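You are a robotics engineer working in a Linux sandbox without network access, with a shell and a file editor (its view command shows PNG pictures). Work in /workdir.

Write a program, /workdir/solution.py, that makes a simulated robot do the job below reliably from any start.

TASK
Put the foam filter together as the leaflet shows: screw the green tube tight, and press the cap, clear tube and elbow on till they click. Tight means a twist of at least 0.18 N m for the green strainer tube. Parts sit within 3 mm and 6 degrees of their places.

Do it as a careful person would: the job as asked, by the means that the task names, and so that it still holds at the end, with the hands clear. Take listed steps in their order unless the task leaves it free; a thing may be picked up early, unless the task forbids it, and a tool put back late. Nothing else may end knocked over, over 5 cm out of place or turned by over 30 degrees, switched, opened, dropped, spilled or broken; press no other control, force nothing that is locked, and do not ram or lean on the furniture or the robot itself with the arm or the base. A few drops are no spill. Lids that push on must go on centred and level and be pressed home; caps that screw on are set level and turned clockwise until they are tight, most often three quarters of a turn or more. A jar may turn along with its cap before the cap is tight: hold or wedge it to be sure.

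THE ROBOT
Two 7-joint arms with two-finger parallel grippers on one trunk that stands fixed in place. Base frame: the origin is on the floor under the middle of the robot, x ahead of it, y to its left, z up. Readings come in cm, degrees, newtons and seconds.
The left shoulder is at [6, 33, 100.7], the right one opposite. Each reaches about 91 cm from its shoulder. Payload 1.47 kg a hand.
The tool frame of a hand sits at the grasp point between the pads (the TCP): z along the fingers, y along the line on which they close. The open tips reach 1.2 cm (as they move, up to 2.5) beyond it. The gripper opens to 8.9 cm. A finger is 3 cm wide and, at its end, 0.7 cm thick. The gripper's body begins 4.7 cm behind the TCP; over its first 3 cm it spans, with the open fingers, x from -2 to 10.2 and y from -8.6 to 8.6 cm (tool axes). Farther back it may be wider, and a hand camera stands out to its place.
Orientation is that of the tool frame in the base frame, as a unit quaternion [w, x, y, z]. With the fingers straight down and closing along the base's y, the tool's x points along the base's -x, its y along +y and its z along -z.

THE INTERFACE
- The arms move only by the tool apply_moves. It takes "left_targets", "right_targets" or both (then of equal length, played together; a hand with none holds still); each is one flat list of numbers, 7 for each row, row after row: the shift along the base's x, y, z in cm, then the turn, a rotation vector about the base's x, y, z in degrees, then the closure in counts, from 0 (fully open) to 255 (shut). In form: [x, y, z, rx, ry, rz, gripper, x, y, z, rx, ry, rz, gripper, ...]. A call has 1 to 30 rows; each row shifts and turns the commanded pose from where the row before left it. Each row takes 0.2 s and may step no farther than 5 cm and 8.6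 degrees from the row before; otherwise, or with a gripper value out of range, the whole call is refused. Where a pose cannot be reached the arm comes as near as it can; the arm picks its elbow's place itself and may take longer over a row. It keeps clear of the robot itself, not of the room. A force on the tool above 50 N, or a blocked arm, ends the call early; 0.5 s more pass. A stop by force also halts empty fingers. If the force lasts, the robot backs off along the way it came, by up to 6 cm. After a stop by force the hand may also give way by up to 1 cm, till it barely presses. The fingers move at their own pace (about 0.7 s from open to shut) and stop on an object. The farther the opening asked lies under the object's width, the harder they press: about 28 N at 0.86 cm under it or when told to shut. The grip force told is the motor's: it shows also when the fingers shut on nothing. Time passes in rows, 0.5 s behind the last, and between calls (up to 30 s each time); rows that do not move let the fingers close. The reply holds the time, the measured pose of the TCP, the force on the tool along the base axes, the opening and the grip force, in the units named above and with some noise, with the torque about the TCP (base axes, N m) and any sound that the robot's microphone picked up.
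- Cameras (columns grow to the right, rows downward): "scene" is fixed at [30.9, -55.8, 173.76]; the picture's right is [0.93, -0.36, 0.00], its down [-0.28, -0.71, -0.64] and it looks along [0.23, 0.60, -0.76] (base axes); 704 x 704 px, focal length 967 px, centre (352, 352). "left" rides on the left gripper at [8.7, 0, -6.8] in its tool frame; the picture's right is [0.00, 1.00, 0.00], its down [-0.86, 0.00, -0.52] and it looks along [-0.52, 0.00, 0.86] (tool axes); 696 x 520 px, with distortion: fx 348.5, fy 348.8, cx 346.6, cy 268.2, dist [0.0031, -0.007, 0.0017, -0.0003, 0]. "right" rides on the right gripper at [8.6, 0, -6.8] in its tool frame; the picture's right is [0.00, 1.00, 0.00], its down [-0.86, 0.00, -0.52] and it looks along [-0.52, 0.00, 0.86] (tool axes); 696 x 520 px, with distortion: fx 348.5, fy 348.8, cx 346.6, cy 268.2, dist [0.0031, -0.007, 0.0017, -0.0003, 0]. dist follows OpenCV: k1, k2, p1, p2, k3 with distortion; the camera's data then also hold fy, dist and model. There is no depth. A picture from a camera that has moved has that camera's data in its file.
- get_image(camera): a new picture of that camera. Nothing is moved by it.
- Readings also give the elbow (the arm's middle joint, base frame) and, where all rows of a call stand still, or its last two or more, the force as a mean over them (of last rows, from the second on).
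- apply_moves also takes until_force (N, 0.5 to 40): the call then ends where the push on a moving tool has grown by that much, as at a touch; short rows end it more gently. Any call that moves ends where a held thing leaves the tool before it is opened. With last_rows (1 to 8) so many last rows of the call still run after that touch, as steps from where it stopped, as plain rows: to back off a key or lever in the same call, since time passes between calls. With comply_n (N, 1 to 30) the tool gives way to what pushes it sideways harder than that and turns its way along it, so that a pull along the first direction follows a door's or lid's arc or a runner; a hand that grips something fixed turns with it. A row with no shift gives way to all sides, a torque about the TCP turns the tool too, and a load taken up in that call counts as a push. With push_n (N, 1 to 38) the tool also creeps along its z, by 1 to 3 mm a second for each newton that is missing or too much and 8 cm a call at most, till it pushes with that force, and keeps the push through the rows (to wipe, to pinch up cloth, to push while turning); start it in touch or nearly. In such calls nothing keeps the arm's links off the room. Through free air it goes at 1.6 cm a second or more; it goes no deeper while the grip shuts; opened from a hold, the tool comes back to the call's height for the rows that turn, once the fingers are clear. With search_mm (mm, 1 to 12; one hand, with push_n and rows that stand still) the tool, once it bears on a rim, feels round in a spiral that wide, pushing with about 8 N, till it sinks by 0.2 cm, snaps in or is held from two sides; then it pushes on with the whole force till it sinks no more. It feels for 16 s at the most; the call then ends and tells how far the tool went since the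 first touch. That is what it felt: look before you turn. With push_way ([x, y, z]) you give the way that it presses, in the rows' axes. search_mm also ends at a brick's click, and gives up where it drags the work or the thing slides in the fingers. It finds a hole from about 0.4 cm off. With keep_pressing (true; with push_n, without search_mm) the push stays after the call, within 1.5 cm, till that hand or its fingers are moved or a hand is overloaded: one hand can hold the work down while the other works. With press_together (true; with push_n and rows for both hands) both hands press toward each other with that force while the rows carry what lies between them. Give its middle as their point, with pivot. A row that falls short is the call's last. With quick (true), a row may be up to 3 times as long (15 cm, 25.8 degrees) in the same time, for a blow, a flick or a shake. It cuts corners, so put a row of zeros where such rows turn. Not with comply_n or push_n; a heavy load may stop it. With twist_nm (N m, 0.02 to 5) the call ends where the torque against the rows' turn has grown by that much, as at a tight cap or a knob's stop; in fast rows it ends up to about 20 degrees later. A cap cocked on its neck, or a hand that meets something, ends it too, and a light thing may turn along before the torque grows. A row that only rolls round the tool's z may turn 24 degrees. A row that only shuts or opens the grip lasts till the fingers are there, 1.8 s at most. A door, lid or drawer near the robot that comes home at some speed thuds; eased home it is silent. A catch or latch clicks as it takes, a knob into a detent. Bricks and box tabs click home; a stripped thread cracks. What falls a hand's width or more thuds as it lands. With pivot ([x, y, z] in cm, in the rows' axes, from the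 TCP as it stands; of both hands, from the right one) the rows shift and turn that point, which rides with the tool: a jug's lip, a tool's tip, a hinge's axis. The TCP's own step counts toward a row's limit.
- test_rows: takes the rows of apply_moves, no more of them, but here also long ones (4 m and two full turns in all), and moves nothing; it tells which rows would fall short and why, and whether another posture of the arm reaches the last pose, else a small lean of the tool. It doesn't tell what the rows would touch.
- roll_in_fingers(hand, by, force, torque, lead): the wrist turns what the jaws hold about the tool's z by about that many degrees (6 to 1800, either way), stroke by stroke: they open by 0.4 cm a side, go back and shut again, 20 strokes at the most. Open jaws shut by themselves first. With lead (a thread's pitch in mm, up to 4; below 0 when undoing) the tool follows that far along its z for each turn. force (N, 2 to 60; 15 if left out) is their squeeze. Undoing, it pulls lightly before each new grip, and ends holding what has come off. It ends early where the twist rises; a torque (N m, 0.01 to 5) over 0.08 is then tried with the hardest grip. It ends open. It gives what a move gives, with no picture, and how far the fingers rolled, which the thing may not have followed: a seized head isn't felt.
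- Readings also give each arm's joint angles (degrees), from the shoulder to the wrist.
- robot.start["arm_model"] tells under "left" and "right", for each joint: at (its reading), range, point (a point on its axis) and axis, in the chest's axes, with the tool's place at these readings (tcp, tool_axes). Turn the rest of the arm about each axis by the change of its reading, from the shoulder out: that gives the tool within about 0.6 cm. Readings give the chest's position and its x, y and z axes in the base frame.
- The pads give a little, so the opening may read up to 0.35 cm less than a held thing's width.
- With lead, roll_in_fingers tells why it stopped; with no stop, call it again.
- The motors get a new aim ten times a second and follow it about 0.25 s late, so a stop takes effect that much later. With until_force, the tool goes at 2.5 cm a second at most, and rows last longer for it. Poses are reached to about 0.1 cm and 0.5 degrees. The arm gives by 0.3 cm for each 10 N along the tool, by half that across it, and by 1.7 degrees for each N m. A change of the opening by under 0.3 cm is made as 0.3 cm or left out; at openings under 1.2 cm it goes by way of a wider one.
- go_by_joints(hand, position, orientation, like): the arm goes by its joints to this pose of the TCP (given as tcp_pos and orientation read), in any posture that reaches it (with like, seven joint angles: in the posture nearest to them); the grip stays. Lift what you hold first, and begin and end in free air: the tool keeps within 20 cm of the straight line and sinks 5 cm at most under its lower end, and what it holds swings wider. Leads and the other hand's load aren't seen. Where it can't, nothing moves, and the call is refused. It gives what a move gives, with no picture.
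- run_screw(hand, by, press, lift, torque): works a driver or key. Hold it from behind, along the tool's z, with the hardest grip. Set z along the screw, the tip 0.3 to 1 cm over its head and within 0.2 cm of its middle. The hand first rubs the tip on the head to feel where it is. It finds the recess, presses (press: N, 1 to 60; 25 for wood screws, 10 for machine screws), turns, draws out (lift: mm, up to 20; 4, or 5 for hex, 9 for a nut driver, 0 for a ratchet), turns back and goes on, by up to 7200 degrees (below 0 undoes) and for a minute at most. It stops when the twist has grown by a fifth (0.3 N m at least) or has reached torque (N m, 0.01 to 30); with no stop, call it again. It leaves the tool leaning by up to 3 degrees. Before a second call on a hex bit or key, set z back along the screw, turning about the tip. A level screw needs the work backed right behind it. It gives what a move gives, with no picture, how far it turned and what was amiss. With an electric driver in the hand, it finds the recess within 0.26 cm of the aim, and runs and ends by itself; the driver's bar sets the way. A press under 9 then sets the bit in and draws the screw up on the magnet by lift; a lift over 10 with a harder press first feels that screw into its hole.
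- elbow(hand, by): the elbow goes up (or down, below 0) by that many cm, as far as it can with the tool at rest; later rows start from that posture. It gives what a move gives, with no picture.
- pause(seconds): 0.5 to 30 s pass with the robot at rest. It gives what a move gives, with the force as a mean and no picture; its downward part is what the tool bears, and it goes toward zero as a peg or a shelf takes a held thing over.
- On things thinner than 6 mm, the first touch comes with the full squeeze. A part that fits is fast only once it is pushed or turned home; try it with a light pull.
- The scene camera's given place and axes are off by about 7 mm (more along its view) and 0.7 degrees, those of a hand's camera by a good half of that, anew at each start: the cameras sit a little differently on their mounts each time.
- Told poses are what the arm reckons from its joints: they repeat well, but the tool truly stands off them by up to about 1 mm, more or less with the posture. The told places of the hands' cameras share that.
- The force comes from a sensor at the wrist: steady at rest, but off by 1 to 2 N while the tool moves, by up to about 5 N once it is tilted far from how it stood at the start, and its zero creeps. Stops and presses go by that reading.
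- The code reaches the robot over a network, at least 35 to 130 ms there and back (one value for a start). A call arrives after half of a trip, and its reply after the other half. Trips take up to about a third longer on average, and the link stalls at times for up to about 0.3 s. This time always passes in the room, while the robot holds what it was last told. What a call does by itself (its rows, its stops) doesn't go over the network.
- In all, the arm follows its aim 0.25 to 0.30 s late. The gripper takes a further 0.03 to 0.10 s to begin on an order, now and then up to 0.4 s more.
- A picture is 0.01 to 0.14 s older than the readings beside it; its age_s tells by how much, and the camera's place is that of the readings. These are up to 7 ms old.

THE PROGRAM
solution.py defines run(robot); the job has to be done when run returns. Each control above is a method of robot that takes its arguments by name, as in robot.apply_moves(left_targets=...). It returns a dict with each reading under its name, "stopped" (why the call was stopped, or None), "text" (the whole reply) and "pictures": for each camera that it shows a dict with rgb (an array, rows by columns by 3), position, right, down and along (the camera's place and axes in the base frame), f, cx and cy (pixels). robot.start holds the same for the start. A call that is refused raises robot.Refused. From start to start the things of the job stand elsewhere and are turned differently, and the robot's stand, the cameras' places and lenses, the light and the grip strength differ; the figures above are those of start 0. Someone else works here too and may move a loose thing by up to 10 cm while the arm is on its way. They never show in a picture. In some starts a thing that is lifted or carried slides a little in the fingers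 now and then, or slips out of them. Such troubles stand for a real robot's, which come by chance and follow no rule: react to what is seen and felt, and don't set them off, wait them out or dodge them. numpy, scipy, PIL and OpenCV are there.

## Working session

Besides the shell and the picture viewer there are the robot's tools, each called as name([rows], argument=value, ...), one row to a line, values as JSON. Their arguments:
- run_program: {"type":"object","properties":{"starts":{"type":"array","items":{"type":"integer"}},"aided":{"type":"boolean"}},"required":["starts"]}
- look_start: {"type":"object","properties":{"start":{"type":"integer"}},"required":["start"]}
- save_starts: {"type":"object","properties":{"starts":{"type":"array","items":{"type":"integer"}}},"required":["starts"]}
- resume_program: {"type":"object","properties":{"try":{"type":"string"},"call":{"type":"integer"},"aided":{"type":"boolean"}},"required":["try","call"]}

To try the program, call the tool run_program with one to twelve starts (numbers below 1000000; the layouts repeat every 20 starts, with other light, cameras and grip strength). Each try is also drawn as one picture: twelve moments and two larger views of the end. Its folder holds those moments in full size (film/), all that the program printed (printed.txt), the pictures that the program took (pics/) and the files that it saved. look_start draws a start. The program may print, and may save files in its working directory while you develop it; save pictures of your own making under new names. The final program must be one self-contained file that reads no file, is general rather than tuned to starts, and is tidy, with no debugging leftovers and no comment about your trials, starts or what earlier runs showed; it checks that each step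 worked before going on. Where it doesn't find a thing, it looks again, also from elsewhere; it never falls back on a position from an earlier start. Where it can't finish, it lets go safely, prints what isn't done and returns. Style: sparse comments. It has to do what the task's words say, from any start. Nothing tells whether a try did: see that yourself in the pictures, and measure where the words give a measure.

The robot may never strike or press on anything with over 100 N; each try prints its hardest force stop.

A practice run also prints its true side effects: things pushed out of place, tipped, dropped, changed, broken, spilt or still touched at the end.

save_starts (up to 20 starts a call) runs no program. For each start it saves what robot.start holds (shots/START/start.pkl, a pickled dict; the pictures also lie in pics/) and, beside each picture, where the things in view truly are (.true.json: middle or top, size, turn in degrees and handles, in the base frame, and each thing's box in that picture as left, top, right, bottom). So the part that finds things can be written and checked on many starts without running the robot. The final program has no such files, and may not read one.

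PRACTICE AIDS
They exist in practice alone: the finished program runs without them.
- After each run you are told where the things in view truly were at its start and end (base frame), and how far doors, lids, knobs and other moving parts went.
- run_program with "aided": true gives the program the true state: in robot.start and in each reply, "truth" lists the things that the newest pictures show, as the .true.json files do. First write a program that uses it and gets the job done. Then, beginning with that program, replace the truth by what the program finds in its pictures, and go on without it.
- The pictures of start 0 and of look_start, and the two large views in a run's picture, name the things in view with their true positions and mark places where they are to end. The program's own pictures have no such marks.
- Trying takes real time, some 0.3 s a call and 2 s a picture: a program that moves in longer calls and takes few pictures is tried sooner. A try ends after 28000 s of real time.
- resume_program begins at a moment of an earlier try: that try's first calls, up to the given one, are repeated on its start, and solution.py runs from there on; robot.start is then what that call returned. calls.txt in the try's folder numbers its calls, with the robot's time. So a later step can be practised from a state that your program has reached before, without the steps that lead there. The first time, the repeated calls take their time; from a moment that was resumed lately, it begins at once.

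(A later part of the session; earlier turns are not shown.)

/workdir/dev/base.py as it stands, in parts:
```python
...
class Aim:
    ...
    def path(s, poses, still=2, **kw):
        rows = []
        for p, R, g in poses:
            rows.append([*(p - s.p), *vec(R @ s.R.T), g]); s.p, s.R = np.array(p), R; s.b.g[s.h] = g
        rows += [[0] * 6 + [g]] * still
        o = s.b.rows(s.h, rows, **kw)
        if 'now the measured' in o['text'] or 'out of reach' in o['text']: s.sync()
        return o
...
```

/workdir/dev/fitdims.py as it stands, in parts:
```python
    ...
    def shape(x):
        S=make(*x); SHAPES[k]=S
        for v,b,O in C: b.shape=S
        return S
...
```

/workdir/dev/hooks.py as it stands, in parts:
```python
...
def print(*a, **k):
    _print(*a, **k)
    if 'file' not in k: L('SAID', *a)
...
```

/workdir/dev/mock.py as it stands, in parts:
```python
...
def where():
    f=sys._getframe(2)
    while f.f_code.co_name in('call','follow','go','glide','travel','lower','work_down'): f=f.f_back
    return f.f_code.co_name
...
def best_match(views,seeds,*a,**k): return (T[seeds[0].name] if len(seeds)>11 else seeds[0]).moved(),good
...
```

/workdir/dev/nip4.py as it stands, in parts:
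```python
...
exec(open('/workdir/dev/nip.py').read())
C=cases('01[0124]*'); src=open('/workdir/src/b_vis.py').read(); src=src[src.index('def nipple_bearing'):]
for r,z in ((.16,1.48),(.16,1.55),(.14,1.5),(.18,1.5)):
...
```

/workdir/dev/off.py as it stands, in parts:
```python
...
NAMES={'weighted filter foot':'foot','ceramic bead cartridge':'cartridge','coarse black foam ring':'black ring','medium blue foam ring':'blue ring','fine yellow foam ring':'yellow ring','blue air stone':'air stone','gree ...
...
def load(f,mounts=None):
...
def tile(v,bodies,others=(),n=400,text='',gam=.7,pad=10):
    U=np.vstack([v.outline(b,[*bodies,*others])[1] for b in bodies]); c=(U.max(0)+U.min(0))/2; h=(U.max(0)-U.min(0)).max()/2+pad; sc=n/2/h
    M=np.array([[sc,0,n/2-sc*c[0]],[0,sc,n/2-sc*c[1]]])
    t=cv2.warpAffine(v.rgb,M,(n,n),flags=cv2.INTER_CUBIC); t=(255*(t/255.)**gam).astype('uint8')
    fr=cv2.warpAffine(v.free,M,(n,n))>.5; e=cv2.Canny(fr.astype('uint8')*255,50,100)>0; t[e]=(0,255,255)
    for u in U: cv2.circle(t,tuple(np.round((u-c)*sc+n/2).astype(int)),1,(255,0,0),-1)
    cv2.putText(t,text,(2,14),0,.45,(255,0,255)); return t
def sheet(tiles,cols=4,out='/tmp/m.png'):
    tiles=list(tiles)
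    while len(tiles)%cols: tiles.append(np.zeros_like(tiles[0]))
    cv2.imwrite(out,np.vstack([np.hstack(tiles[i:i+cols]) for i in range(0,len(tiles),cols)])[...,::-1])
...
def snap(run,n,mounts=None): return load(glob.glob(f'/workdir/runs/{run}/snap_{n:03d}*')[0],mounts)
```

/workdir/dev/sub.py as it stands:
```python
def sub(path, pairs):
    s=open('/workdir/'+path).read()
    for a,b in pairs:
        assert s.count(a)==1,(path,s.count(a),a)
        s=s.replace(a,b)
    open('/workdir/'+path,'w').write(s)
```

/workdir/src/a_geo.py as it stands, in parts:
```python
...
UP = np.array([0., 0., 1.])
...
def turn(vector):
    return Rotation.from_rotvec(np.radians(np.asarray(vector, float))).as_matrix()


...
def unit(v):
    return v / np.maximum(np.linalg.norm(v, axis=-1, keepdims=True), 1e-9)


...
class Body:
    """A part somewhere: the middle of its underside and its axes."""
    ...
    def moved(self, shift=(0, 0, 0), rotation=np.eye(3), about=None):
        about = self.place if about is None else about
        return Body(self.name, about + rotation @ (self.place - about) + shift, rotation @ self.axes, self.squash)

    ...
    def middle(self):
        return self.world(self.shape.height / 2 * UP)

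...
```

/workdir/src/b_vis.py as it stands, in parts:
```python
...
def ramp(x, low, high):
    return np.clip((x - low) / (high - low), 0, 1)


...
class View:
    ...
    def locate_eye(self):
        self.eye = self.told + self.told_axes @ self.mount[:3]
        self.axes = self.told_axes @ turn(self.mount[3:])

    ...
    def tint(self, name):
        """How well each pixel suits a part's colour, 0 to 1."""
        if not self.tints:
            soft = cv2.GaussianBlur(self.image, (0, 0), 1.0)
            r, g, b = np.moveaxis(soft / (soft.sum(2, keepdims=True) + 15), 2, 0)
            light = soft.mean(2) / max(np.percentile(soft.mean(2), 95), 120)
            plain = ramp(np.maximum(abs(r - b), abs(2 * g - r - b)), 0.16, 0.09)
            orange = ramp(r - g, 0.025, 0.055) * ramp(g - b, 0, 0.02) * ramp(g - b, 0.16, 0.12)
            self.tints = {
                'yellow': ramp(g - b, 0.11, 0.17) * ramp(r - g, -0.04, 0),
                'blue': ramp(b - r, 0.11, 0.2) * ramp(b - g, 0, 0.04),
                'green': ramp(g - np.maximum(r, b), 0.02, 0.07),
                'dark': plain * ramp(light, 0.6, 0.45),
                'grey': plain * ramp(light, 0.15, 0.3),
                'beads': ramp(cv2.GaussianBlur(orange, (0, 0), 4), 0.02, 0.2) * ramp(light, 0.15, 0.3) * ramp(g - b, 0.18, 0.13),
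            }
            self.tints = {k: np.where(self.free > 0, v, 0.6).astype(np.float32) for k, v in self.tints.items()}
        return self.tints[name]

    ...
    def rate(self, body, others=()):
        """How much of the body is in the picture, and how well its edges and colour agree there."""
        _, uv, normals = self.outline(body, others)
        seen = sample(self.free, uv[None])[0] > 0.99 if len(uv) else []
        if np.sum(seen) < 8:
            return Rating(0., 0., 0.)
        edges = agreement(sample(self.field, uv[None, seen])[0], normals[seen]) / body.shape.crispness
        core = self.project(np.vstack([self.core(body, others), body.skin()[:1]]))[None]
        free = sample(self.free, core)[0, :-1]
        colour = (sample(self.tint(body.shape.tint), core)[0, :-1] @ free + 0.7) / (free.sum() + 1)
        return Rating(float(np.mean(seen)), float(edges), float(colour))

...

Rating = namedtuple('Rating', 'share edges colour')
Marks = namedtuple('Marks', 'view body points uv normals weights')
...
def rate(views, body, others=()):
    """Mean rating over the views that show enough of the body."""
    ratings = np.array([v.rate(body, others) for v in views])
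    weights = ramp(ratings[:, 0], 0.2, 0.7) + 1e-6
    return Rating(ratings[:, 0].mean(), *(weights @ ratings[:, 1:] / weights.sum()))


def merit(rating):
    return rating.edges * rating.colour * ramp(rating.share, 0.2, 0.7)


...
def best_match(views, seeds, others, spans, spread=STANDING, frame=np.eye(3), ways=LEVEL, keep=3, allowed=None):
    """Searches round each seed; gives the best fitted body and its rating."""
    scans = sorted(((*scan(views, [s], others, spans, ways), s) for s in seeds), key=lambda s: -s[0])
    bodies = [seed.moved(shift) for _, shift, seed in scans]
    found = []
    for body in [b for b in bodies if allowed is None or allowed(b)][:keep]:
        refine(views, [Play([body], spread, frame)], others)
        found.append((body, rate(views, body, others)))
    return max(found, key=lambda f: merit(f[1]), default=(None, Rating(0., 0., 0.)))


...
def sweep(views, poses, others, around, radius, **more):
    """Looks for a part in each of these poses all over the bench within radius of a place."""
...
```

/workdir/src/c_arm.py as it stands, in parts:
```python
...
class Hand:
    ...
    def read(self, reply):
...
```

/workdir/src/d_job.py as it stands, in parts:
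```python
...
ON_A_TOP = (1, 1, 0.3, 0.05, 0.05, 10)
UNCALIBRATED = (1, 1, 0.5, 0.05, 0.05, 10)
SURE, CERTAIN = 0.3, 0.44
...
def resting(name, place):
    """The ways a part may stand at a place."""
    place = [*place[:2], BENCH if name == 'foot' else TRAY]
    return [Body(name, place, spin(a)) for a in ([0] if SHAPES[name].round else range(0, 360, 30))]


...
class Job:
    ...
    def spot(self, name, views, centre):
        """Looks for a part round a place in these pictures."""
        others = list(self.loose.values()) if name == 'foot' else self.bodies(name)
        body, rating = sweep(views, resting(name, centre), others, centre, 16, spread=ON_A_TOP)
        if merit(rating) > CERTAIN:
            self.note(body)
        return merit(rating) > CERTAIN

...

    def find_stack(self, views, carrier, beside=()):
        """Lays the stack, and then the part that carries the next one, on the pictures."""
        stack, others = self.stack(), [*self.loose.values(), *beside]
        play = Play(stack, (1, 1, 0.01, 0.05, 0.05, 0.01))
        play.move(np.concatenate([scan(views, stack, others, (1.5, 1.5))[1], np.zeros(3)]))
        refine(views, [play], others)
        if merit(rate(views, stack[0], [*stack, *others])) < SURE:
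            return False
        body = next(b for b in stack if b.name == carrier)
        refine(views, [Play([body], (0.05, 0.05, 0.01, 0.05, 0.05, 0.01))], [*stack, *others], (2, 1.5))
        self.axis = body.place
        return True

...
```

```bash
cd /workdir && cat > /tmp/e.py <<'E'
import sys; sys.path.insert(0,'dev')
from sub import sub
sub('src/b_vis.py',[
("""            return Rating(0., 0., 0.)
        edges = agreement""","""            return Rating()
        edges = agreement"""),
("return Rating(float(np.mean(seen)), float(edges), float(colour))","return Rating(float(np.mean(seen)), float(edges), float(colour), float(np.sum(seen)))"),
("Rating = namedtuple('Rating', 'share edges colour')","Rating = namedtuple('Rating', 'share edges colour points', defaults=[0.] * 4)"),
("default=(None, Rating(0., 0., 0.)))","default=(None, Rating()))"),
])
sub('src/d_job.py',[
("""        body, rating = sweep(views, resting(name, centre), others, centre, 16, spread=ON_A_TOP)
""","""        body, rating = sweep(views, resting(name, centre), others, centre, 16, spread=ON_A_TOP)
        if body and name == 'foot' and self.seated:
            return self.find_stack(views, name, near=body.place)
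"""),
("""    def find_stack(self, views, carrier, beside=()):""","""    def find_stack(self, views, carrier, beside=(), near=None):"""),
("""        stack, others = self.stack(), [*self.loose.values(), *beside]
""","""        shift = np.zeros(3) if near is None else (near - self.axis) * [1, 1, 0]
        stack, others = [b.moved(shift) for b in self.stack()], [*self.loose.values(), *beside]
"""),
("""        if merit(rate(views, stack[0], [*stack, *others])) < SURE:
            return False
""","""        _, edges, colour, points = np.transpose([rate(views, b, [*stack, *others]) for b in stack])
        if (edges * colour) @ points < SURE * max(points.sum(), 60):
            return False
"""),
])
E
python3 /tmp/e.py; grep -n "SLID" runs/01[2345]*/log.txt | cut -c1-210
```

```text
runs/012_start23/log.txt:54:   81 c47    !! SLID green tube tool [ 0.04 -0.26  0.03] world [ 0.2   0.16 -0.  ] tilt 0 1 gap 2.41 25.5
runs/014_start41/log.txt:359:  525 c360    !! SLID elbow tool [ 0.01 -0.11  0.04] world [-0.04  0.1  -0.04] tilt 0 3 gap 2.36 27.2
runs/015_start51/log.txt:35:   77 c45    !! SLID cartridge tool [-0.   -0.23 -0.01] world [-0.07  0.22  0.01] tilt 0 0 gap 5.47 18.7
runs/015_start53/log.txt:32:   67 c35    !! SLID cartridge tool [0.05 0.23 0.04] world [ 0.04 -0.24  0.  ] tilt 0 0 gap 5.47 18.6
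runs/015_start53/log.txt:167:  290 c171    !! SLID black ring tool [-0.01  0.23  0.05] world [-0.05 -0.23 -0.04] tilt 0 0 gap 5.25 0.8
runs/015_start55/log.txt:60:  104 c64    !! SLID green tube tool [-0.23  0.04  0.14] world [-0.06 -0.08 -0.26] tilt 0 1 gap 2.29 27.3
runs/015_start59/log.txt:331:  489 c333    !! SLID clear tube tool [-0.01 -0.   -0.03] world [-0.03 -0.01  0.02] tilt 0 3 gap 1.77 21.5
```

```bash
cd /workdir && awk '/fit \(clear tube/,/fit \(elbow/' runs/015_start59/log.txt | grep -v "   \. \[" | cut -c1-190 | head -70
```

```text
  470 c319  fit (clear tube)
  470 c319   pick (clear tube)
  470 c319    plan  -> (right 6.84 40 27.28)  
  476 c324    match (v62 v63) (<clear tube [ 71.25 -25.13  75.44] t0.0 ERR [-0.05  0.07  0.04] T0> R[1.   0.64 0.99])
  480 c326    lower (80.82) -> 0.05  
  483 c328    grip (0.99) -> None gap 1.77 22.0 J[ -54.   69.   71.  109. -115.   41.   66.] 
  485 c330    match (v64) (<clear tube [ 71.28 -25.19  78.71] t0.0 ERR [-0.02  0.01  0.01] T0> R[0.66 0.66 0.98])
  485 c330   pick  -> right  
  485 c330   put_on (right clear tube)
  489 c333    !! SLID clear tube tool [-0.01 -0.   -0.03] world [-0.03 -0.01  0.02] tilt 0 3 gap 1.77 21.5
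  489 c333    match (v65) (<clear tube [64.79 -2.67 91.19] t0.1 ERR [-0.21 -0.07  0.09] T3> R[0.67 0.6  0.99])
  489 c333    find_stack  -> True (<cap [70.74  0.4  86.1 ] t0.0 ERR [-0.06 -0.    0.  ] T0 H30.0>) 
  490 c335    match (v66) (<clear tube [70.69  0.37 90.13] t0.2 ERR [-0.21 -0.03  0.03] T3> R[0.65 0.78 0.97])
  494 c338      TEXT stopped in row 5 (right hand): the force on the tool changed by as much as was asked; the commanded pose now lies on the row's line, as far along as the tool got
  495 c339      TEXT stopped in row 3 (right hand): the force on the tool changed by as much as was asked; the commanded pose now lies on the row's line, as far along as the tool got
  495 c339     lower (92.23) -> 1.65  
  500 c342      TEXT stopped in row 3 (right hand): the force on the tool changed by as much as was asked; the commanded pose now lies on the row's line, as far along as the tool got
  500 c342     lower (92.23) -> 1.65  
  505 c345      TEXT stopped in row 3 (right hand): the force on the tool changed by as much as was asked; the commanded pose now lies on the row's line, as far along as the tool got
  505 c345     lower (92.23) -> 1.66  
  510 c348      TEXT stopped in row 3 (right hand): the force on the tool changed by as much as was asked; the commanded pose now lies on the row's line, as far along as the tool got
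  510 c348     lower (92.23) -> 1.64  
  510 c348    work_down (92.23 1.15) -> False  
  513 c351    match (v67) (<clear tube [64.9  -2.59 91.23] t1.5 ERR [-0.1   0.01  0.03] T4> R[0.6  0.62 0.99])
  513 c351    find_stack  -> True (<cap [70.75  0.42 86.1 ] t0.0 ERR [-0.05  0.02  0.  ] T0 H30.0>) 
  514 c353    match (v68) (<clear tube [70.77  0.37 90.16] t1.5 ERR [-0.13 -0.03 -0.04] T4> R[0.6  0.79 0.91])
  518 c356      TEXT stopped in row 4 (right hand): the force on the tool changed by as much as was asked; the commanded pose now lies on the row's line, as far along as the tool got
  519 c357      TEXT stopped in row 3 (right hand): the force on the tool changed by as much as was asked; the commanded pose now lies on the row's line, as far along as the tool got
  519 c357     lower (92.23) -> 1.57  
  524 c360      TEXT stopped in row 3 (right hand): the force on the tool changed by as much as was asked; the commanded pose now lies on the row's line, as far along as the tool got
  524 c360     lower (92.23) -> 1.57  
  529 c363      TEXT stopped in row 3 (right hand): the force on the tool changed by as much as was asked; the commanded pose now lies on the row's line, as far along as the tool got
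  529 c363     lower (92.23) -> 1.56  
  534 c366      TEXT stopped in row 3 (right hand): the force on the tool changed by as much as was asked; the commanded pose now lies on the row's line, as far along as the tool got
  534 c366     lower (92.23) -> 1.55  
  534 c366    work_down (92.23 1.15) -> False  
  538 c370    match (v69) (<clear tube [64.99 -2.52 91.25] t0.2 ERR [-0.11 -0.02 -0.05] T2> R[0.63 0.69 0.98])
  538 c370    find_stack  -> True (<cap [70.78  0.44 86.1 ] t0.0 ERR [-0.02  0.04  0.  ] T0 H30.0>) 
  539 c372    match (v70) (<clear tube [70.58  0.4  90.13] t0.1 ERR [-0.32 -0.   -0.07] T3> R[0.58 0.63 0.89])
  543 c375      TEXT stopped in row 5 (right hand): the force on the tool changed by as much as was asked; the commanded pose now lies on the row's line, as far along as the tool got
  544 c376      TEXT stopped in row 3 (right hand): the force on the tool changed by as much as was asked; the commanded pose now lies on the row's line, as far along as the tool got
  544 c376     lower (92.23) -> 1.51  
  549 c379      TEXT stopped in row 3 (right hand): the force on the tool changed by as much as was asked; the commanded pose now lies on the row's line, as far along as the tool got
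  549 c379     lower (92.23) -> 1.51  
  554 c382      TEXT stopped in row 3 (right hand): the force on the tool changed by as much as was asked; the commanded pose now lies on the row's line, as far along as the tool got
  554 c382     lower (92.23) -> 1.50  
  559 c385      TEXT stopped in row 3 (right hand): the force on the tool changed by as much as was asked; the commanded pose now lies on the row's line, as far along as the tool got
  559 c385     lower (92.23) -> 1.47  
  559 c385    work_down (92.23 1.15) -> False  
  560 c386    TROUBLE in put_on the clear tube does not go on
  560 c386   TROUBLE in fit the clear tube does not go on
  560 c386  SAID Trying again: the clear tube does not go on.
  560 c386  stand_back ()
  561 c388   match (v71) (<clear tube [70.88  0.49 90.19] t1.5 ERR [-0.12  0.09 -0.11] T2> R[0.6  0.96 0.98])
  563 c389   put_back (right)
  569 c392    lower (80.77) -> -0.06  
  570 c393    grip (3.31) -> None gap 3.27 0.0 J[ -54.   68.   70.  109. -115.   40.   66.] 
  576 c397  fit (clear tube)
  576 c397   pick (clear tube)
  576 c397    plan  -> (right 6.91 40 27.30)  
  580 c400    !! MOVED clear tube [71.0, 0.4, 93.3] [71.2, -25.2, 78.4] [75.4, 81.4] tilt 0 yaw -77.0 -98.0
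  581 c402    match (v72 v73) (<clear tube [ 71.11 -25.19  75.44] t0.0 ERR [-0.09  0.01  0.04] T0> R[1.   0.68 0.99])
  585 c404    lower (80.82) -> 0.04  
  588 c406    grip (0.99) -> None gap 1.71 19.7 J[ -58.   77.   77.  110. -118.   48.   62.] 
  590 c408    match (v74) (<clear tube [ 71.17 -25.26  78.69] t0.0 ERR [-0.03  0.04  0.09] T0> R[0.62 0.65 0.99])
  590 c408   pick  -> right  
  590 c408   put_on (right clear tube)
  594 c411    match (v75) (<clear tube [65.03 -2.5  91.15] t0.5 ERR [-0.07  0.    0.05] T1> R[0.62 0.97 0.99])
  594 c411    find_stack  -> True (<cap [70.76  0.42 86.1 ] t0.0 ERR [-0.04  0.02  0.  ] T0 H30.0>) 
  596 c413    match (v76) (<clear tube [70.79  0.41 90.17] t0.3 ERR [-0.11  0.01 -0.03] T1> R[0.62 1.09 0.99])
```

```bash
cd /workdir && cat > dev/tilt.py <<'E'
exec(open('/workdir/dev/off.py').read())
import re,collections,multiprocessing as mp
cv2.setNumThreads(1)
jobs=[]
for f in sorted(glob.glob('/workdir/runs/01[45]*/log.txt')):
    run=f.split('/')[-2]; txt=open(f).read()
    for m in re.finditer(r' match \(v(\d+)\) \(<(clear tube|green tube|air stone) \[(.*?)\]',txt):
        n=int(m[1]); g=glob.glob(f'/workdir/runs/{run}/snap_{n:03d}*')[0]
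        if 'put_on' in g: jobs.append((run,n,m[2],m[3]))
def work(j):
    run,n,name,p=j
    v=snap(run,n); fw=unit(np.cross(UP,v.tool[:,1])); frame=np.column_stack([fw,np.cross(UP,fw),UP])
    t=[t for t in v.raw if NAMES.get(t['name'])==name]
    if not t: return None
    t=t[0]; out=[]
    for spread in [(0.3,0.1,0.01,0.01,0.01,0.01),(0.3,0.1,0.01,0.01,3,0.01),(0.3,0.1,0.1,0.01,3,0.01),(0.1,0.1,0.01,0.01,3,0.01)]:
        seed=Body(name,np.array(p.split(),float))
        best=None
        for a in (-4,0,4) if spread[4]>1 else (0,):
            s=seed.moved(rotation=turn(a*frame[:,1]),about=seed.place+seed.shape.height*UP)
            b,r=best_match([v],[s],[],(0.6,0.1),spread,frame,frame.T[:2])
            if best is None or merit(r)>merit(best[1]): best=b,r
        b,r=best
        out.append([*((b.middle()-t['centre'])@frame),np.degrees(np.arcsin(b.axes[:,2]@fw)),t['tilt'],merit(r)])
    return name,np.array(out),run,n
D=collections.defaultdict(list)
with mp.Pool(2) as P:
    for r in P.map(work,jobs):
        if r:
            D[r[0]].append(r[1])
            if r[1][0,4]>=2 or abs(r[1][1,3])>2.5: print(r[0],r[2],r[3],*r[1][:3])
for k,a in D.items():
    a=np.array(a); a=a[a[:,0,4]<2]; print(k,len(a))
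    for i in range(a.shape[1]): print('  mean',a[:,i].mean(0),'sd',a[:,i].std(0),'max',abs(a[:,i]).max(0))
E
time python3 dev/tilt.py
```

```text
air stone 014_start27 54 [ 0.01  0.1   0.01 -0.    0.    0.62] [-0.09  0.1   0.01  4.09  0.    0.65] [-0.09  0.1   0.01  4.    0.    0.65]
air stone 014_start41 47 [ 0.06 -0.12  0.    0.    1.    0.52] [-0.04 -0.12  0.    4.42  1.    0.53] [ 0.06 -0.12  0.01  0.19  1.    0.53]
air stone 014_start43 47 [-0.04  0.07 -0.06  0.    0.    0.4 ] [ 0.03  0.06 -0.06  3.39  0.    0.52] [ 0.03  0.06 -0.05  3.37  0.    0.52]
air stone 014_start43 48 [-0.01  0.09 -0.09  0.    1.    0.44] [ 0.09  0.11 -0.09 -3.67  1.    0.46] [ 0.09  0.11 -0.08 -3.64  1.    0.46]
air stone 014_start46 47 [-0.08  0.07  0.1   0.    1.    0.59] [0.03 0.05 0.1  4.74 1.   0.6 ] [0.03 0.05 0.1  4.75 1.   0.6 ]
air stone 014_start52 48 [ 0.01 -0.01 -0.01  0.    1.    0.37] [ 0.07 -0.01 -0.01  2.98  1.    0.43] [ 0.06 -0.    0.01  2.54  1.    0.5 ]
air stone 015_start40 48 [-0.02  0.01  0.07  0.    0.    0.58] [ 0.08  0.03  0.07 -4.15  0.    0.58] [ 0.08  0.03  0.07 -4.16  0.    0.58]
air stone 015_start44 49 [-0.03 -0.04  0.01 -0.    1.    0.38] [-0.14 -0.05  0.01  4.42  1.    0.54] [-0.14 -0.06  0.01  4.41  1.    0.54]
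air stone 015_start44 50 [ 0.01 -0.02 -0.09  0.    1.    0.53] [ 0.13 -0.04 -0.09 -4.9   1.    0.53] [ 0.13 -0.04 -0.07 -4.87  1.    0.53]
air stone 015_start53 47 [0.13 0.04 0.04 0.   1.   0.5 ] [0.23 0.04 0.04 4.64 1.   0.54] [0.23 0.05 0.04 4.63 1.   0.54]
air stone 015_start53 48 [ 0.16  0.05  0.09 -0.    1.    0.52] [ 0.24  0.06  0.09 -3.46  1.    0.57] [ 0.24  0.06  0.09 -3.5   1.    0.57]
air stone 015_start54 47 [-0.08 -0.02 -0.12 -0.    0.    0.37] [-0.01 -0.02 -0.12  3.17  0.    0.35] [-0.02 -0.02 -0.11  3.    0.    0.36]
air stone 015_start55 47 [-0.03  0.05  0.01  0.    0.    0.48] [0.06 0.05 0.01 4.22 0.   0.5 ] [0.06 0.05 0.02 4.21 0.   0.5 ]
air stone 015_start55 48 [-0.03  0.02 -0.01  0.    0.    0.5 ] [-0.13  0.02 -0.01  4.31  0.    0.51] [-0.13  0.02 -0.01  4.36  0.    0.51]
air stone 015_start57 47 [-0.24  0.   -0.08 -0.    2.    0.37] [-0.24  0.01 -0.08  0.2   2.    0.37] [-0.24  0.01 -0.08  0.18  2.    0.38]
air stone 015_start57 48 [-0.21 -0.04 -0.12  0.    2.    0.48] [-0.13 -0.04 -0.12 -3.6   2.    0.64] [-0.13 -0.04 -0.12 -3.6   2.    0.64]
clear tube 015_start59 65 [-0.22  0.01 -0.01 -0.    3.    0.57] [-0.1   0.01 -0.01 -2.61  3.    0.9 ] [-0.1   0.01 -0.03 -2.62  3.    0.9 ]
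clear tube 015_start59 66 [-0.2   0.06  0.03 -0.    3.    0.68] [-0.08  0.06  0.04 -2.64  3.    0.89] [-0.08  0.06  0.03 -2.65  3.    0.89]
clear tube 015_start59 67 [-0.24  0.08 -0.07  0.    4.    0.43] [-0.05  0.06 -0.06 -3.7   4.    0.76] [-0.05  0.06 -0.06 -3.69  4.    0.76]
clear tube 015_start59 68 [-0.09  0.13 -0.04 -0.    4.    0.4 ] [-0.09  0.03 -0.03 -3.71  4.    0.74] [-0.09  0.03 -0.02 -3.7   4.    0.74]
clear tube 015_start59 69 [-0.13  0.04 -0.05 -0.    2.    0.55] [-0.03  0.03 -0.05 -1.93  2.    0.87] [-0.03  0.03 -0.04 -1.93  2.    0.87]
clear tube 015_start59 70 [-0.27  0.14 -0.17 -0.    3.    0.47] [-0.12  0.13 -0.16 -2.91  3.    0.75] [-0.12  0.13 -0.15 -2.9   3.    0.75]
green tube 36
  mean [-0.03  0.02 -0.01  0.    0.06  0.57] sd [0.09 0.06 0.1  0.   0.23 0.06] max [0.3  0.14 0.33 0.   1.   0.67]
  mean [-0.04  0.02 -0.01  0.1   0.06  0.58] sd [0.09 0.06 0.1  0.22 0.23 0.05] max [0.31 0.14 0.33 0.47 1.   0.67]
  mean [-0.04  0.02  0.01  0.12  0.06  0.58] sd [0.09 0.06 0.11 0.23 0.23 0.05] max [0.31 0.14 0.41 0.51 1.   0.68]
  mean [-0.04  0.02 -0.01  0.1   0.06  0.58] sd [0.09 0.06 0.1  0.22 0.23 0.05] max [0.31 0.14 0.33 0.46 1.   0.67]
air stone 32
  mean [-0.02  0.02 -0.01  0.    0.53  0.5 ] sd [0.07 0.07 0.07 0.   0.5  0.09] max [0.2  0.19 0.15 0.   1.   0.67]
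  mean [-0.    0.02 -0.01  0.82  0.53  0.52] sd [0.1  0.07 0.07 2.58 0.5  0.08] max [0.24 0.2  0.15 4.9  1.   0.68]
  mean [-0.    0.02 -0.    0.67  0.53  0.52] sd [0.1  0.07 0.06 2.65 0.5  0.08] max [0.24 0.2  0.15 4.87 1.   0.68]
  mean [ 0.    0.02 -0.01  1.02  0.53  0.52] sd [0.11 0.07 0.07 2.46 0.5  0.08] max [0.24 0.2  0.15 4.9  1.   0.68]
clear tube 34
  mean [-0.05  0.02  0.03 -0.    0.18  0.97] sd [0.09 0.06 0.07 0.   0.38 0.13] max [0.28 0.19 0.17 0.   1.   1.35]
  mean [-0.05  0.02  0.03 -0.14  0.18  1.  ] sd [0.09 0.06 0.07 0.21 0.38 0.12] max [0.28 0.18 0.17 0.89 1.   1.36]
  mean [-0.05  0.02  0.03 -0.13  0.18  1.  ] sd [0.09 0.06 0.06 0.2  0.38 0.12] max [0.28 0.19 0.16 0.89 1.   1.36]
  mean [-0.05  0.02  0.03 -0.14  0.18  1.  ] sd [0.09 0.06 0.07 0.21 0.38 0.12] max [0.28 0.19 0.17 0.9  1.   1.36]
real	0m7.500s
user	0m13.214s
sys	0m1.292s
```

```bash
cd /workdir && cat > dev/zerr.py <<'E'
import re,glob,sys,collections,numpy as np
np.set_printoptions(precision=2,suppress=True,linewidth=200)
SEAT={'cartridge':2,'green tube':4.6,'black ring':5.4,'blue ring':7.6,'yellow ring':9.4,'air stone':8.2,'cap':11.1,'clear tube':12.5,'elbow':17.4}
D=collections.defaultdict(list)
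for r in sys.argv[1:]:
  for f in sorted(glob.glob(f'/workdir/runs/{r}*/log.txt')):
    for m in re.finditer(r'inspect  -> \(<([a-z ]+) \[(.*?)\] t([\d.]+).*?ERR(\??) \[(.*?)\]',open(f).read()):
        p=np.array(m[2].split(),float); e=np.array(m[5].split(),float)
        if not m[4]: D[m[1]].append((e[2],p[2]-75-SEAT[m[1]],p[2]-e[2]-75-SEAT[m[1]]))
for k,a in D.items():
    a=np.array(a); print(k,len(a),'err mean %.2f sd %.2f'%(a[:,0].mean(),a[:,0].std()),np.sort(a[:,0])[[0,1,-3,-2,-1]],'true over',dict(collections.Counter(a[:,2].round(1).tolist())))
E
python3 dev/zerr.py 014 015; cat dev/stats.py; python3 dev/stats.py 014 015
```

```text
cartridge 18 err mean -0.17 sd 0.06 [-0.27 -0.22 -0.1  -0.03 -0.02] true over {0.0: 18}
green tube 36 err mean 0.04 sd 0.06 [-0.09 -0.04  0.16  0.18  0.22] true over {0.4: 18, -0.0: 18}
black ring 18 err mean 0.00 sd 0.03 [-0.07 -0.05  0.04  0.04  0.05] true over {0.0: 18}
blue ring 17 err mean 0.05 sd 0.04 [-0.01 -0.01  0.1   0.1   0.12] true over {0.0: 17}
yellow ring 17 err mean 0.07 sd 0.05 [0.   0.01 0.11 0.14 0.19] true over {-0.0: 17}
air stone 17 err mean 0.31 sd 0.48 [-0.31 -0.3   0.81  0.82  0.85] true over {0.0: 17}
cap 51 err mean 0.10 sd 0.05 [-0.05 -0.01  0.2   0.2   0.22] true over {0.1: 34, -0.0: 17}
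clear tube 34 err mean 0.03 sd 0.06 [-0.08 -0.05  0.13  0.13  0.15] true over {0.1: 17, 0.0: 17}
elbow 32 err mean 0.09 sd 0.06 [-0.01 -0.01  0.17  0.18  0.24] true over {0.1: 16, -0.0: 16}
import sys,re,glob,collections,numpy as np
S=collections.defaultdict(list)
for f in sum((glob.glob(f'/workdir/runs/{p}*/log.txt') for p in sys.argv[1:]),[]):
    ctx={}
    for l in open(f):
        m=re.match(r'\s*\d+ c\d+( +)(\w+)',l)
        if not m: continue
        d=len(m[1]); ctx[d]=m[2]
        if m[2]!='match': continue
        k=re.search(r'match \((.*?)\) \(<([a-z ]+) \[.*?(ERR\??) \[(.*?)\].*R\[(.*?)\]',l)
        if not k: continue
        e=np.array(k[4].split(),float); r=np.array(k[5].split(),float); mer=r[1]*r[2]*np.clip((r[0]-.2)/.5,0,1)
        S[(ctx.get(d-1,'?'),len(k[1].split()),k[2],'ok' if np.linalg.norm(e[:2])<1 else 'FALSE')].append((mer,np.linalg.norm(e[:2]),e[2]))
for k in sorted(S):
    a=np.array(S[k]); print(*k,len(a),'merit %.2f %.2f %.2f'%(a[:,0].min(),np.median(a[:,0]),a[:,0].max()),'xy %.2f z %.2f..%.2f'%(a[:,1].max(),a[:,2].min(),a[:,2].max()))
inspect 2 air stone ok 17 merit 0.31 0.51 0.64 xy 0.60 z -0.31..0.85
inspect 2 black ring ok 18 merit 0.70 0.76 0.81 xy 0.17 z -0.07..0.05
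inspect 2 blue ring ok 17 merit 0.74 0.79 0.86 xy 0.18 z -0.01..0.12
inspect 2 cap ok 51 merit 0.63 0.70 0.75 xy 0.29 z -0.05..0.22
inspect 2 cartridge ok 28 merit 0.37 0.60 0.75 xy 0.22 z -0.27..-0.02
inspect 2 clear tube ok 34 merit 1.14 1.21 1.28 xy 0.33 z -0.08..0.15
inspect 2 elbow ok 32 merit 0.44 0.53 0.59 xy 0.31 z -0.01..0.24
inspect 2 green tube ok 36 merit 0.72 0.79 0.88 xy 0.27 z -0.09..0.22
inspect 2 yellow ring ok 17 merit 0.79 0.83 0.88 xy 0.21 z 0.00..0.19
pick 1 air stone ok 17 merit 0.38 0.56 0.70 xy 0.26 z -0.07..0.22
pick 1 black ring ok 18 merit 0.62 0.70 0.77 xy 0.16 z -0.07..0.17
pick 1 blue ring ok 17 merit 0.63 0.73 0.79 xy 0.17 z -0.08..0.15
pick 1 cap ok 17 merit 0.49 0.65 0.80 xy 0.35 z -0.02..0.20
pick 1 cartridge ok 20 merit 0.16 0.45 0.63 xy 0.23 z 0.01..0.18
pick 1 clear tube ok 18 merit 0.48 0.60 0.83 xy 0.36 z -0.12..0.16
pick 1 elbow ok 20 merit 0.20 0.68 0.74 xy 0.28 z -0.06..0.17
pick 1 green tube ok 18 merit 0.63 0.72 0.83 xy 0.35 z -0.10..0.09
pick 1 yellow ring ok 18 merit 0.57 0.78 0.82 xy 0.17 z -0.05..0.09
pick 2 air stone ok 17 merit 0.72 0.77 0.82 xy 0.30 z -0.01..0.18
pick 2 black ring ok 18 merit 0.71 0.76 0.88 xy 0.17 z -0.08..0.09
pick 2 blue ring FALSE 1 merit 0.26 0.26 0.26 xy 5.08 z -0.02..-0.02
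pick 2 blue ring ok 18 merit 0.76 0.82 0.90 xy 0.24 z -0.04..0.11
pick 2 cap FALSE 1 merit 0.20 0.20 0.20 xy 8.70 z 0.09..0.09
pick 2 cap ok 17 merit 0.68 0.73 0.82 xy 0.29 z -0.00..0.17
pick 2 cartridge ok 20 merit 0.53 0.76 0.85 xy 0.19 z 0.04..0.18
pick 2 clear tube ok 18 merit 0.60 0.68 0.74 xy 0.27 z -0.12..0.14
pick 2 elbow ok 20 merit 0.66 0.75 0.82 xy 0.35 z -0.02..0.14
pick 2 green tube ok 18 merit 0.81 0.88 0.93 xy 0.25 z -0.07..0.09
pick 2 yellow ring ok 20 merit 0.75 0.81 0.87 xy 0.17 z -0.01..0.11
put_on 1 air stone ok 34 merit 0.30 0.49 0.66 xy 0.24 z -0.06..0.26
put_on 1 black ring ok 36 merit 0.40 0.61 0.70 xy 0.20 z -0.05..0.35
put_on 1 blue ring ok 34 merit 0.53 0.74 0.80 xy 0.18 z -0.03..0.28
put_on 1 cap ok 34 merit 0.38 0.51 0.70 xy 0.33 z -0.01..0.22
put_on 1 cartridge ok 40 merit 0.12 0.52 0.98 xy 0.21 z -0.00..0.21
put_on 1 clear tube ok 40 merit 0.43 0.95 1.36 xy 0.32 z -0.12..0.17
put_on 1 elbow ok 36 merit 0.10 0.43 0.65 xy 0.25 z -0.04..0.24
put_on 1 green tube ok 36 merit 0.43 0.59 0.67 xy 0.32 z -0.10..0.42
put_on 1 yellow ring ok 35 merit 0.59 0.73 0.84 xy 0.20 z -0.03..0.24
seek 2 cap ok 1 merit 0.73 0.73 0.73 xy 0.05 z 0.10..0.10
seek 2 cartridge FALSE 60 merit 0.04 0.08 0.23 xy 60.48 z -1.80..-1.48
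seek 2 cartridge ok 1 merit 0.48 0.48 0.48 xy 0.15 z 0.06..0.06
seek 2 foot FALSE 24 merit 0.14 0.19 0.26 xy 60.46 z -0.19..0.25
seek 2 foot ok 12 merit 0.27 0.29 0.29 xy 0.13 z 0.03..0.13
stand_back 1 clear tube ok 1 merit 0.75 0.75 0.75 xy 0.15 z -0.11..-0.11
stand_back 1 yellow ring ok 1 merit 0.81 0.81 0.81 xy 0.05 z 0.15..0.15
survey 1 air stone FALSE 20 merit 0.26 0.33 0.38 xy 66.03 z 0.00..0.06
survey 1 air stone ok 20 merit 0.53 0.69 0.77 xy 0.83 z -0.10..0.07
survey 1 black ring FALSE 22 merit 0.17 0.30 0.43 xy 83.30 z -0.22..0.18
survey 1 black ring ok 18 merit 0.67 0.73 0.85 xy 0.75 z -0.61..0.44
survey 1 blue ring FALSE 20 merit 0.02 0.03 0.05 xy 77.72 z -0.10..0.06
survey 1 blue ring ok 20 merit 0.79 0.90 0.96 xy 0.77 z -0.57..0.47
survey 1 cap FALSE 21 merit 0.22 0.33 0.44 xy 86.28 z -0.12..0.11
survey 1 cap ok 19 merit 0.38 0.61 0.73 xy 0.82 z -0.45..0.32
survey 1 cartridge FALSE 20 merit 0.04 0.23 0.38 xy 117.28 z -0.06..0.14
survey 1 cartridge ok 20 merit 0.32 0.61 0.82 xy 0.98 z -0.06..0.65
survey 1 elbow FALSE 20 merit 0.34 0.41 0.51 xy 83.79 z -0.02..0.35
survey 1 elbow ok 20 merit 0.55 0.62 0.72 xy 0.75 z -0.29..0.17
survey 1 foot FALSE 12 merit 0.23 0.27 0.60 xy 64.42 z -0.25..0.23
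survey 1 foot ok 28 merit 0.60 0.67 0.80 xy 0.96 z -0.49..0.51
survey 1 green tube FALSE 7 merit 0.02 0.04 0.07 xy 56.77 z -0.10..0.12
survey 1 green tube ok 21 merit 0.66 0.74 0.87 xy 0.83 z -0.56..0.25
survey 1 yellow ring FALSE 12 merit 0.00 0.02 0.03 xy 100.54 z -0.20..0.10
survey 1 yellow ring ok 20 merit 0.70 0.87 0.94 xy 0.72 z -0.55..0.36
survey 3 black ring ok 2 merit 0.76 0.76 0.76 xy 0.13 z -0.02..-0.02
survey 3 cap ok 3 merit 0.65 0.67 0.68 xy 0.14 z -0.01..0.05
survey 3 cartridge ok 1 merit 0.37 0.37 0.37 xy 0.14 z 0.02..0.02
survey 3 clear tube ok 20 merit 0.53 0.59 0.73 xy 0.24 z -0.16..0.18
```

```bash
cd /workdir && cat > dev/cart.py <<'E'
exec(open('/workdir/dev/off.py').read())
import re
rows=[]
for f in sorted(glob.glob('/workdir/runs/01[45]*/log.txt')):
    run=f.split('/')[-2]; txt=open(f).read()
    for m in re.finditer(r' match \((.*?)\) \(<cartridge \[(.*?)\].*?ERR\?? \[(.*?)\].*R\[(.*?)\]',txt):
        e=np.array(m[3].split(),float); r=np.array(m[4].split(),float)
        if np.linalg.norm(e[:2])<1: rows.append((r[2],r[1],run,[int(x[1:]) for x in m[1].split()],np.array(m[2].split(),float)))
rows.sort(key=lambda r:r[0])
T=[];seen=set()
for c,e,run,ns,p in rows:
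    g=glob.glob(f'/workdir/runs/{run}/snap_{ns[-1]:03d}*')[0]; tag=g.split('_')[-1][:-4]
    if (run,tag) in seen: continue
    seen.add((run,tag)); v=load(g); b=Body('cartridge',p)
    t=tile(v,[b],n=250,text=f'{run[-7:]} {tag} c{c:.2f} e{e:.2f}',gam=1); T.append(t)
    if len(T)==24: break
sheet(T,6)
E
python3 dev/cart.py; grep -h "match.*<foot" runs/01[45]*/log.txt | awk -F'R\\[' '{split($NF,a," "); if (a[2]*a[3]>0.4) print}' | grep -v "ERR?\? \[ *-\?0\.[0-9]* *-\?0\." | cut -c1-150 | head
```

```text
   10 c4   match (v2) (<foot [57.35 -6.94 75.  ] t0.0 ERR [ 0.05  1.26 -0.  ] T0> R[1.   0.63 0.95])
```

View /tmp/m.png

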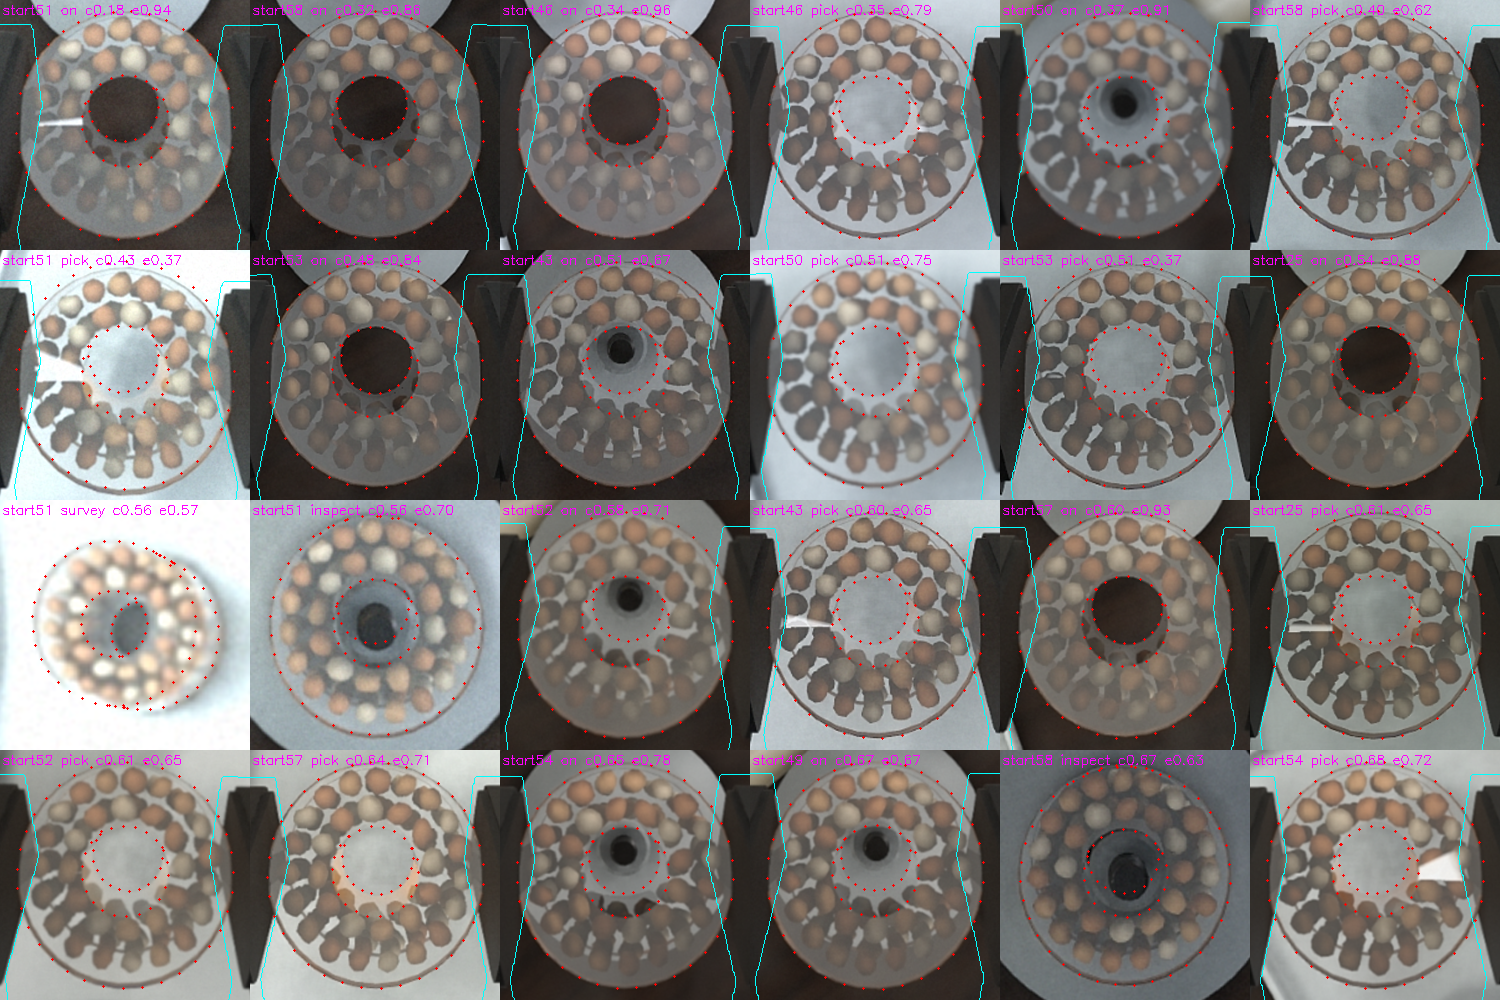

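```bash
cd /workdir && cat > dev/cart2.py <<'E'
exec(open('/workdir/dev/off.py').read())
import re,collections,multiprocessing as mp
cv2.setNumThreads(1)
def variants(v):
    soft = cv2.GaussianBlur(v.image, (0, 0), 1.0)
    r, g, b = np.moveaxis(soft / (soft.sum(2, keepdims=True) + 15), 2, 0)
    light = soft.mean(2) / max(np.percentile(soft.mean(2), 95), 120)
    gate=ramp(light, 0.15, 0.3) * ramp(g - b, 0.18, 0.13)
    out=[v.tint('beads')]
    for size,lo,hi,dil in [(25,.012,.03,1),(25,.012,.03,7),(35,.015,.035,7),(35,.02,.04,9)]:
        th=cv2.morphologyEx(np.ascontiguousarray(r-g),cv2.MORPH_TOPHAT,np.ones((size,size)))
        o=ramp(th,lo,hi)*ramp(r-g,0,.02)*ramp(g-b,-.02,0)*ramp(g-b,.16,.12)*ramp(light,.15,.3)
        o=cv2.dilate(o.astype(np.float32),np.ones((dil,dil)))
        out.append(np.where(v.free>0,ramp(cv2.GaussianBlur(o,(0,0),4),.02,.2 if dil==1 else .4)*gate,.6).astype(np.float32))
    return out
jobs=[]
for f in sorted(glob.glob('/workdir/runs/01[2345]*/log.txt')):
    run=f.split('/')[-2]; txt=open(f).read(); seen=set()
    for m in re.finditer(r' match \((.*?)\) \(<cartridge \[(.*?)\].*?ERR\?? \[(.*?)\].*R\[(.*?)\]',txt):
        e=np.array(m[3].split(),float)
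        if np.linalg.norm(e[:2])<1:
            for n in [int(x[1:]) for x in m[1].split()]:
                if n not in seen: seen.add(n); jobs.append((run,n,np.array(m[2].split(),float)))
def work(j):
    run,n,p=j
    g=glob.glob(f'/workdir/runs/{run}/snap_{n:03d}*')
    if not g: return None
    tag=g[0].split('_')[-1][:-4]; v=load(g[0]); b=Body('cartridge',p); out=[]; F=[]
    if n<3: v.mount=np.zeros(6); v.locate_eye()
    for t in variants(v):
        v.tints['beads']=t; out.append(v.rate(b).colour)
        if n<3:
            bb,r=sweep([v],resting('cartridge',v.eye),[Body('foot',p-[0,0,50])],v.eye+[6,0,0],33,spread=UNCALIBRATED); F.append(merit(r))
    return tag+(' held' if p[2]>78 else ''),out,F
D=collections.defaultdict(list); FF=[]
with mp.Pool(2) as P:
    for r in P.map(work,jobs):
        if r:
            D[r[0]].append(r[1])
            if r[2]: FF.append(r[2])
for k,a in D.items(): a=np.array(a); a=a[a[:,0]>0]; print(k,len(a),'min',a.min(0),'p10',np.percentile(a,10,axis=0),'med',np.median(a,0))
FF=np.array(FF); print('false',len(FF),FF.max(0),np.median(FF,0))
E
time python3 dev/cart2.py
```

```text
survey 32 min [0.56 0.83 0.86 0.86 0.88] p10 [0.9  0.99 0.99 0.99 0.99] med [0.99 0.99 0.99 0.99 0.99]
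pick 58 min [0.61 0.9  0.96 0.96 0.95] p10 [0.8  0.91 0.97 0.98 0.97] med [0.92 0.95 0.99 0.99 0.99]
pick held 29 min [0.35 0.74 0.84 0.84 0.82] p10 [0.44 0.84 0.92 0.92 0.92] med [0.7  0.9  0.97 0.97 0.94]
on held 57 min [0.2  0.55 0.68 0.64 0.63] p10 [0.34 0.66 0.8  0.78 0.77] med [0.68 0.78 0.88 0.85 0.84]
inspect 62 min [0.5  0.86 0.96 0.96 0.96] p10 [0.62 0.9  0.97 0.98 0.98] med [0.89 0.94 0.99 0.99 0.99]
seek 17 min [0.62 0.94 0.99 0.99 0.99] p10 [0.8  0.97 0.99 0.99 0.99] med [0.94 0.99 0.99 0.99 0.99]
false 30 [0.58 0.76 0.75 0.61 0.58] [0.39 0.37 0.45 0.4  0.4 ]
real	0m38.349s
user	1m12.306s
sys	0m3.604s
```

```bash
cd /workdir && cat > dev/cart3.py <<'E'
exec(open('/workdir/dev/cart2.py').read().split('def work')[0])
def work(j):
    run,n,p=j
    g=glob.glob(f'/workdir/runs/{run}/snap_{n:03d}*')
    if not g or n>2: return []
    v=load(g[0]); v.mount=np.zeros(6); v.locate_eye(); out=[]
    V=variants(v)
    for i in (0,3):
        v.tints['beads']=V[i]
        bb,r=sweep([v],resting('cartridge',v.eye),[Body('foot',p-[0,0,50])],v.eye+[6,0,0],33,spread=UNCALIBRATED)
        if bb: out.append((i,merit(r),tile(v,[bb],n=200,text=f'{run[-2:]} v{i} c{r.colour:.2f} e{r.edges:.2f}',gam=1)))
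    return out
with mp.Pool(2) as P: R=sum(P.map(work,jobs),[])
sheet(sum(([t for i,m,t in sorted(R,key=lambda r:-r[1]) if i==k][:8] for k in (0,3)),[]),8)
E
time python3 dev/cart3.py
```

```text
real	0m12.566s
user	0m24.073s
sys	0m0.483s
```

View /tmp/m.png

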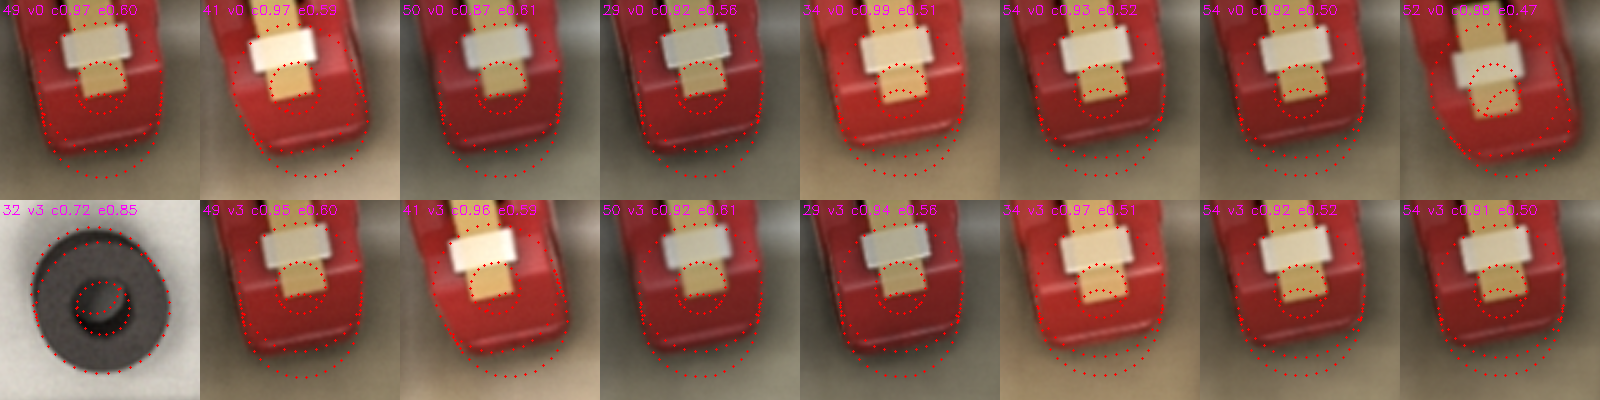

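```bash
cd /workdir && cat > /tmp/e.py <<'E'
import sys; sys.path.insert(0,'dev')
from sub import sub
sub('src/b_vis.py',[
("""            orange = ramp(r - g, 0.025, 0.055) * ramp(g - b, 0, 0.02) * ramp(g - b, 0.16, 0.12)
""","""            pale = ramp(light, 0.15, 0.3) * ramp(r - g, 0.22, 0.15) * ramp(g - b, 0.17, 0.12)
            redder = cv2.morphologyEx(r - g, cv2.MORPH_TOPHAT, np.ones((35, 35)))
            beads = ramp(redder, 0.02, 0.04) * ramp(r - g, 0, 0.02) * ramp(g - b, -0.02, 0) * pale
"""),
("""ramp(cv2.GaussianBlur(orange, (0, 0), 4), 0.02, 0.2) * ramp(light, 0.15, 0.3) * ramp(g - b, 0.18, 0.13),""",
"""ramp(cv2.GaussianBlur(cv2.dilate(beads, np.ones((9, 9))), (0, 0), 4), 0.02, 0.4) * pale,"""),
])
E
python3 /tmp/e.py; sed -i 's/for size,lo,hi,dil in \[.*\]:/for size,lo,hi,dil in []:/' dev/cart2.py; python3 dev/cart2.py; sed -i 's/for i in (0,3)/for i in (0,)/; s/for k in (0,3)/for k in (0,)/; s/\[:8\]/[:16]/' dev/cart3.py; python3 dev/cart3.py
```

```text
survey 32 min [0.88] p10 [0.99] med [0.99]
pick 58 min [0.95] p10 [0.97] med [0.99]
pick held 29 min [0.82] p10 [0.92] med [0.94]
on held 57 min [0.63] p10 [0.77] med [0.84]
inspect 62 min [0.96] p10 [0.98] med [0.99]
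seek 17 min [0.99] p10 [0.99] med [0.99]
false 30 [0.42] [0.25]
```

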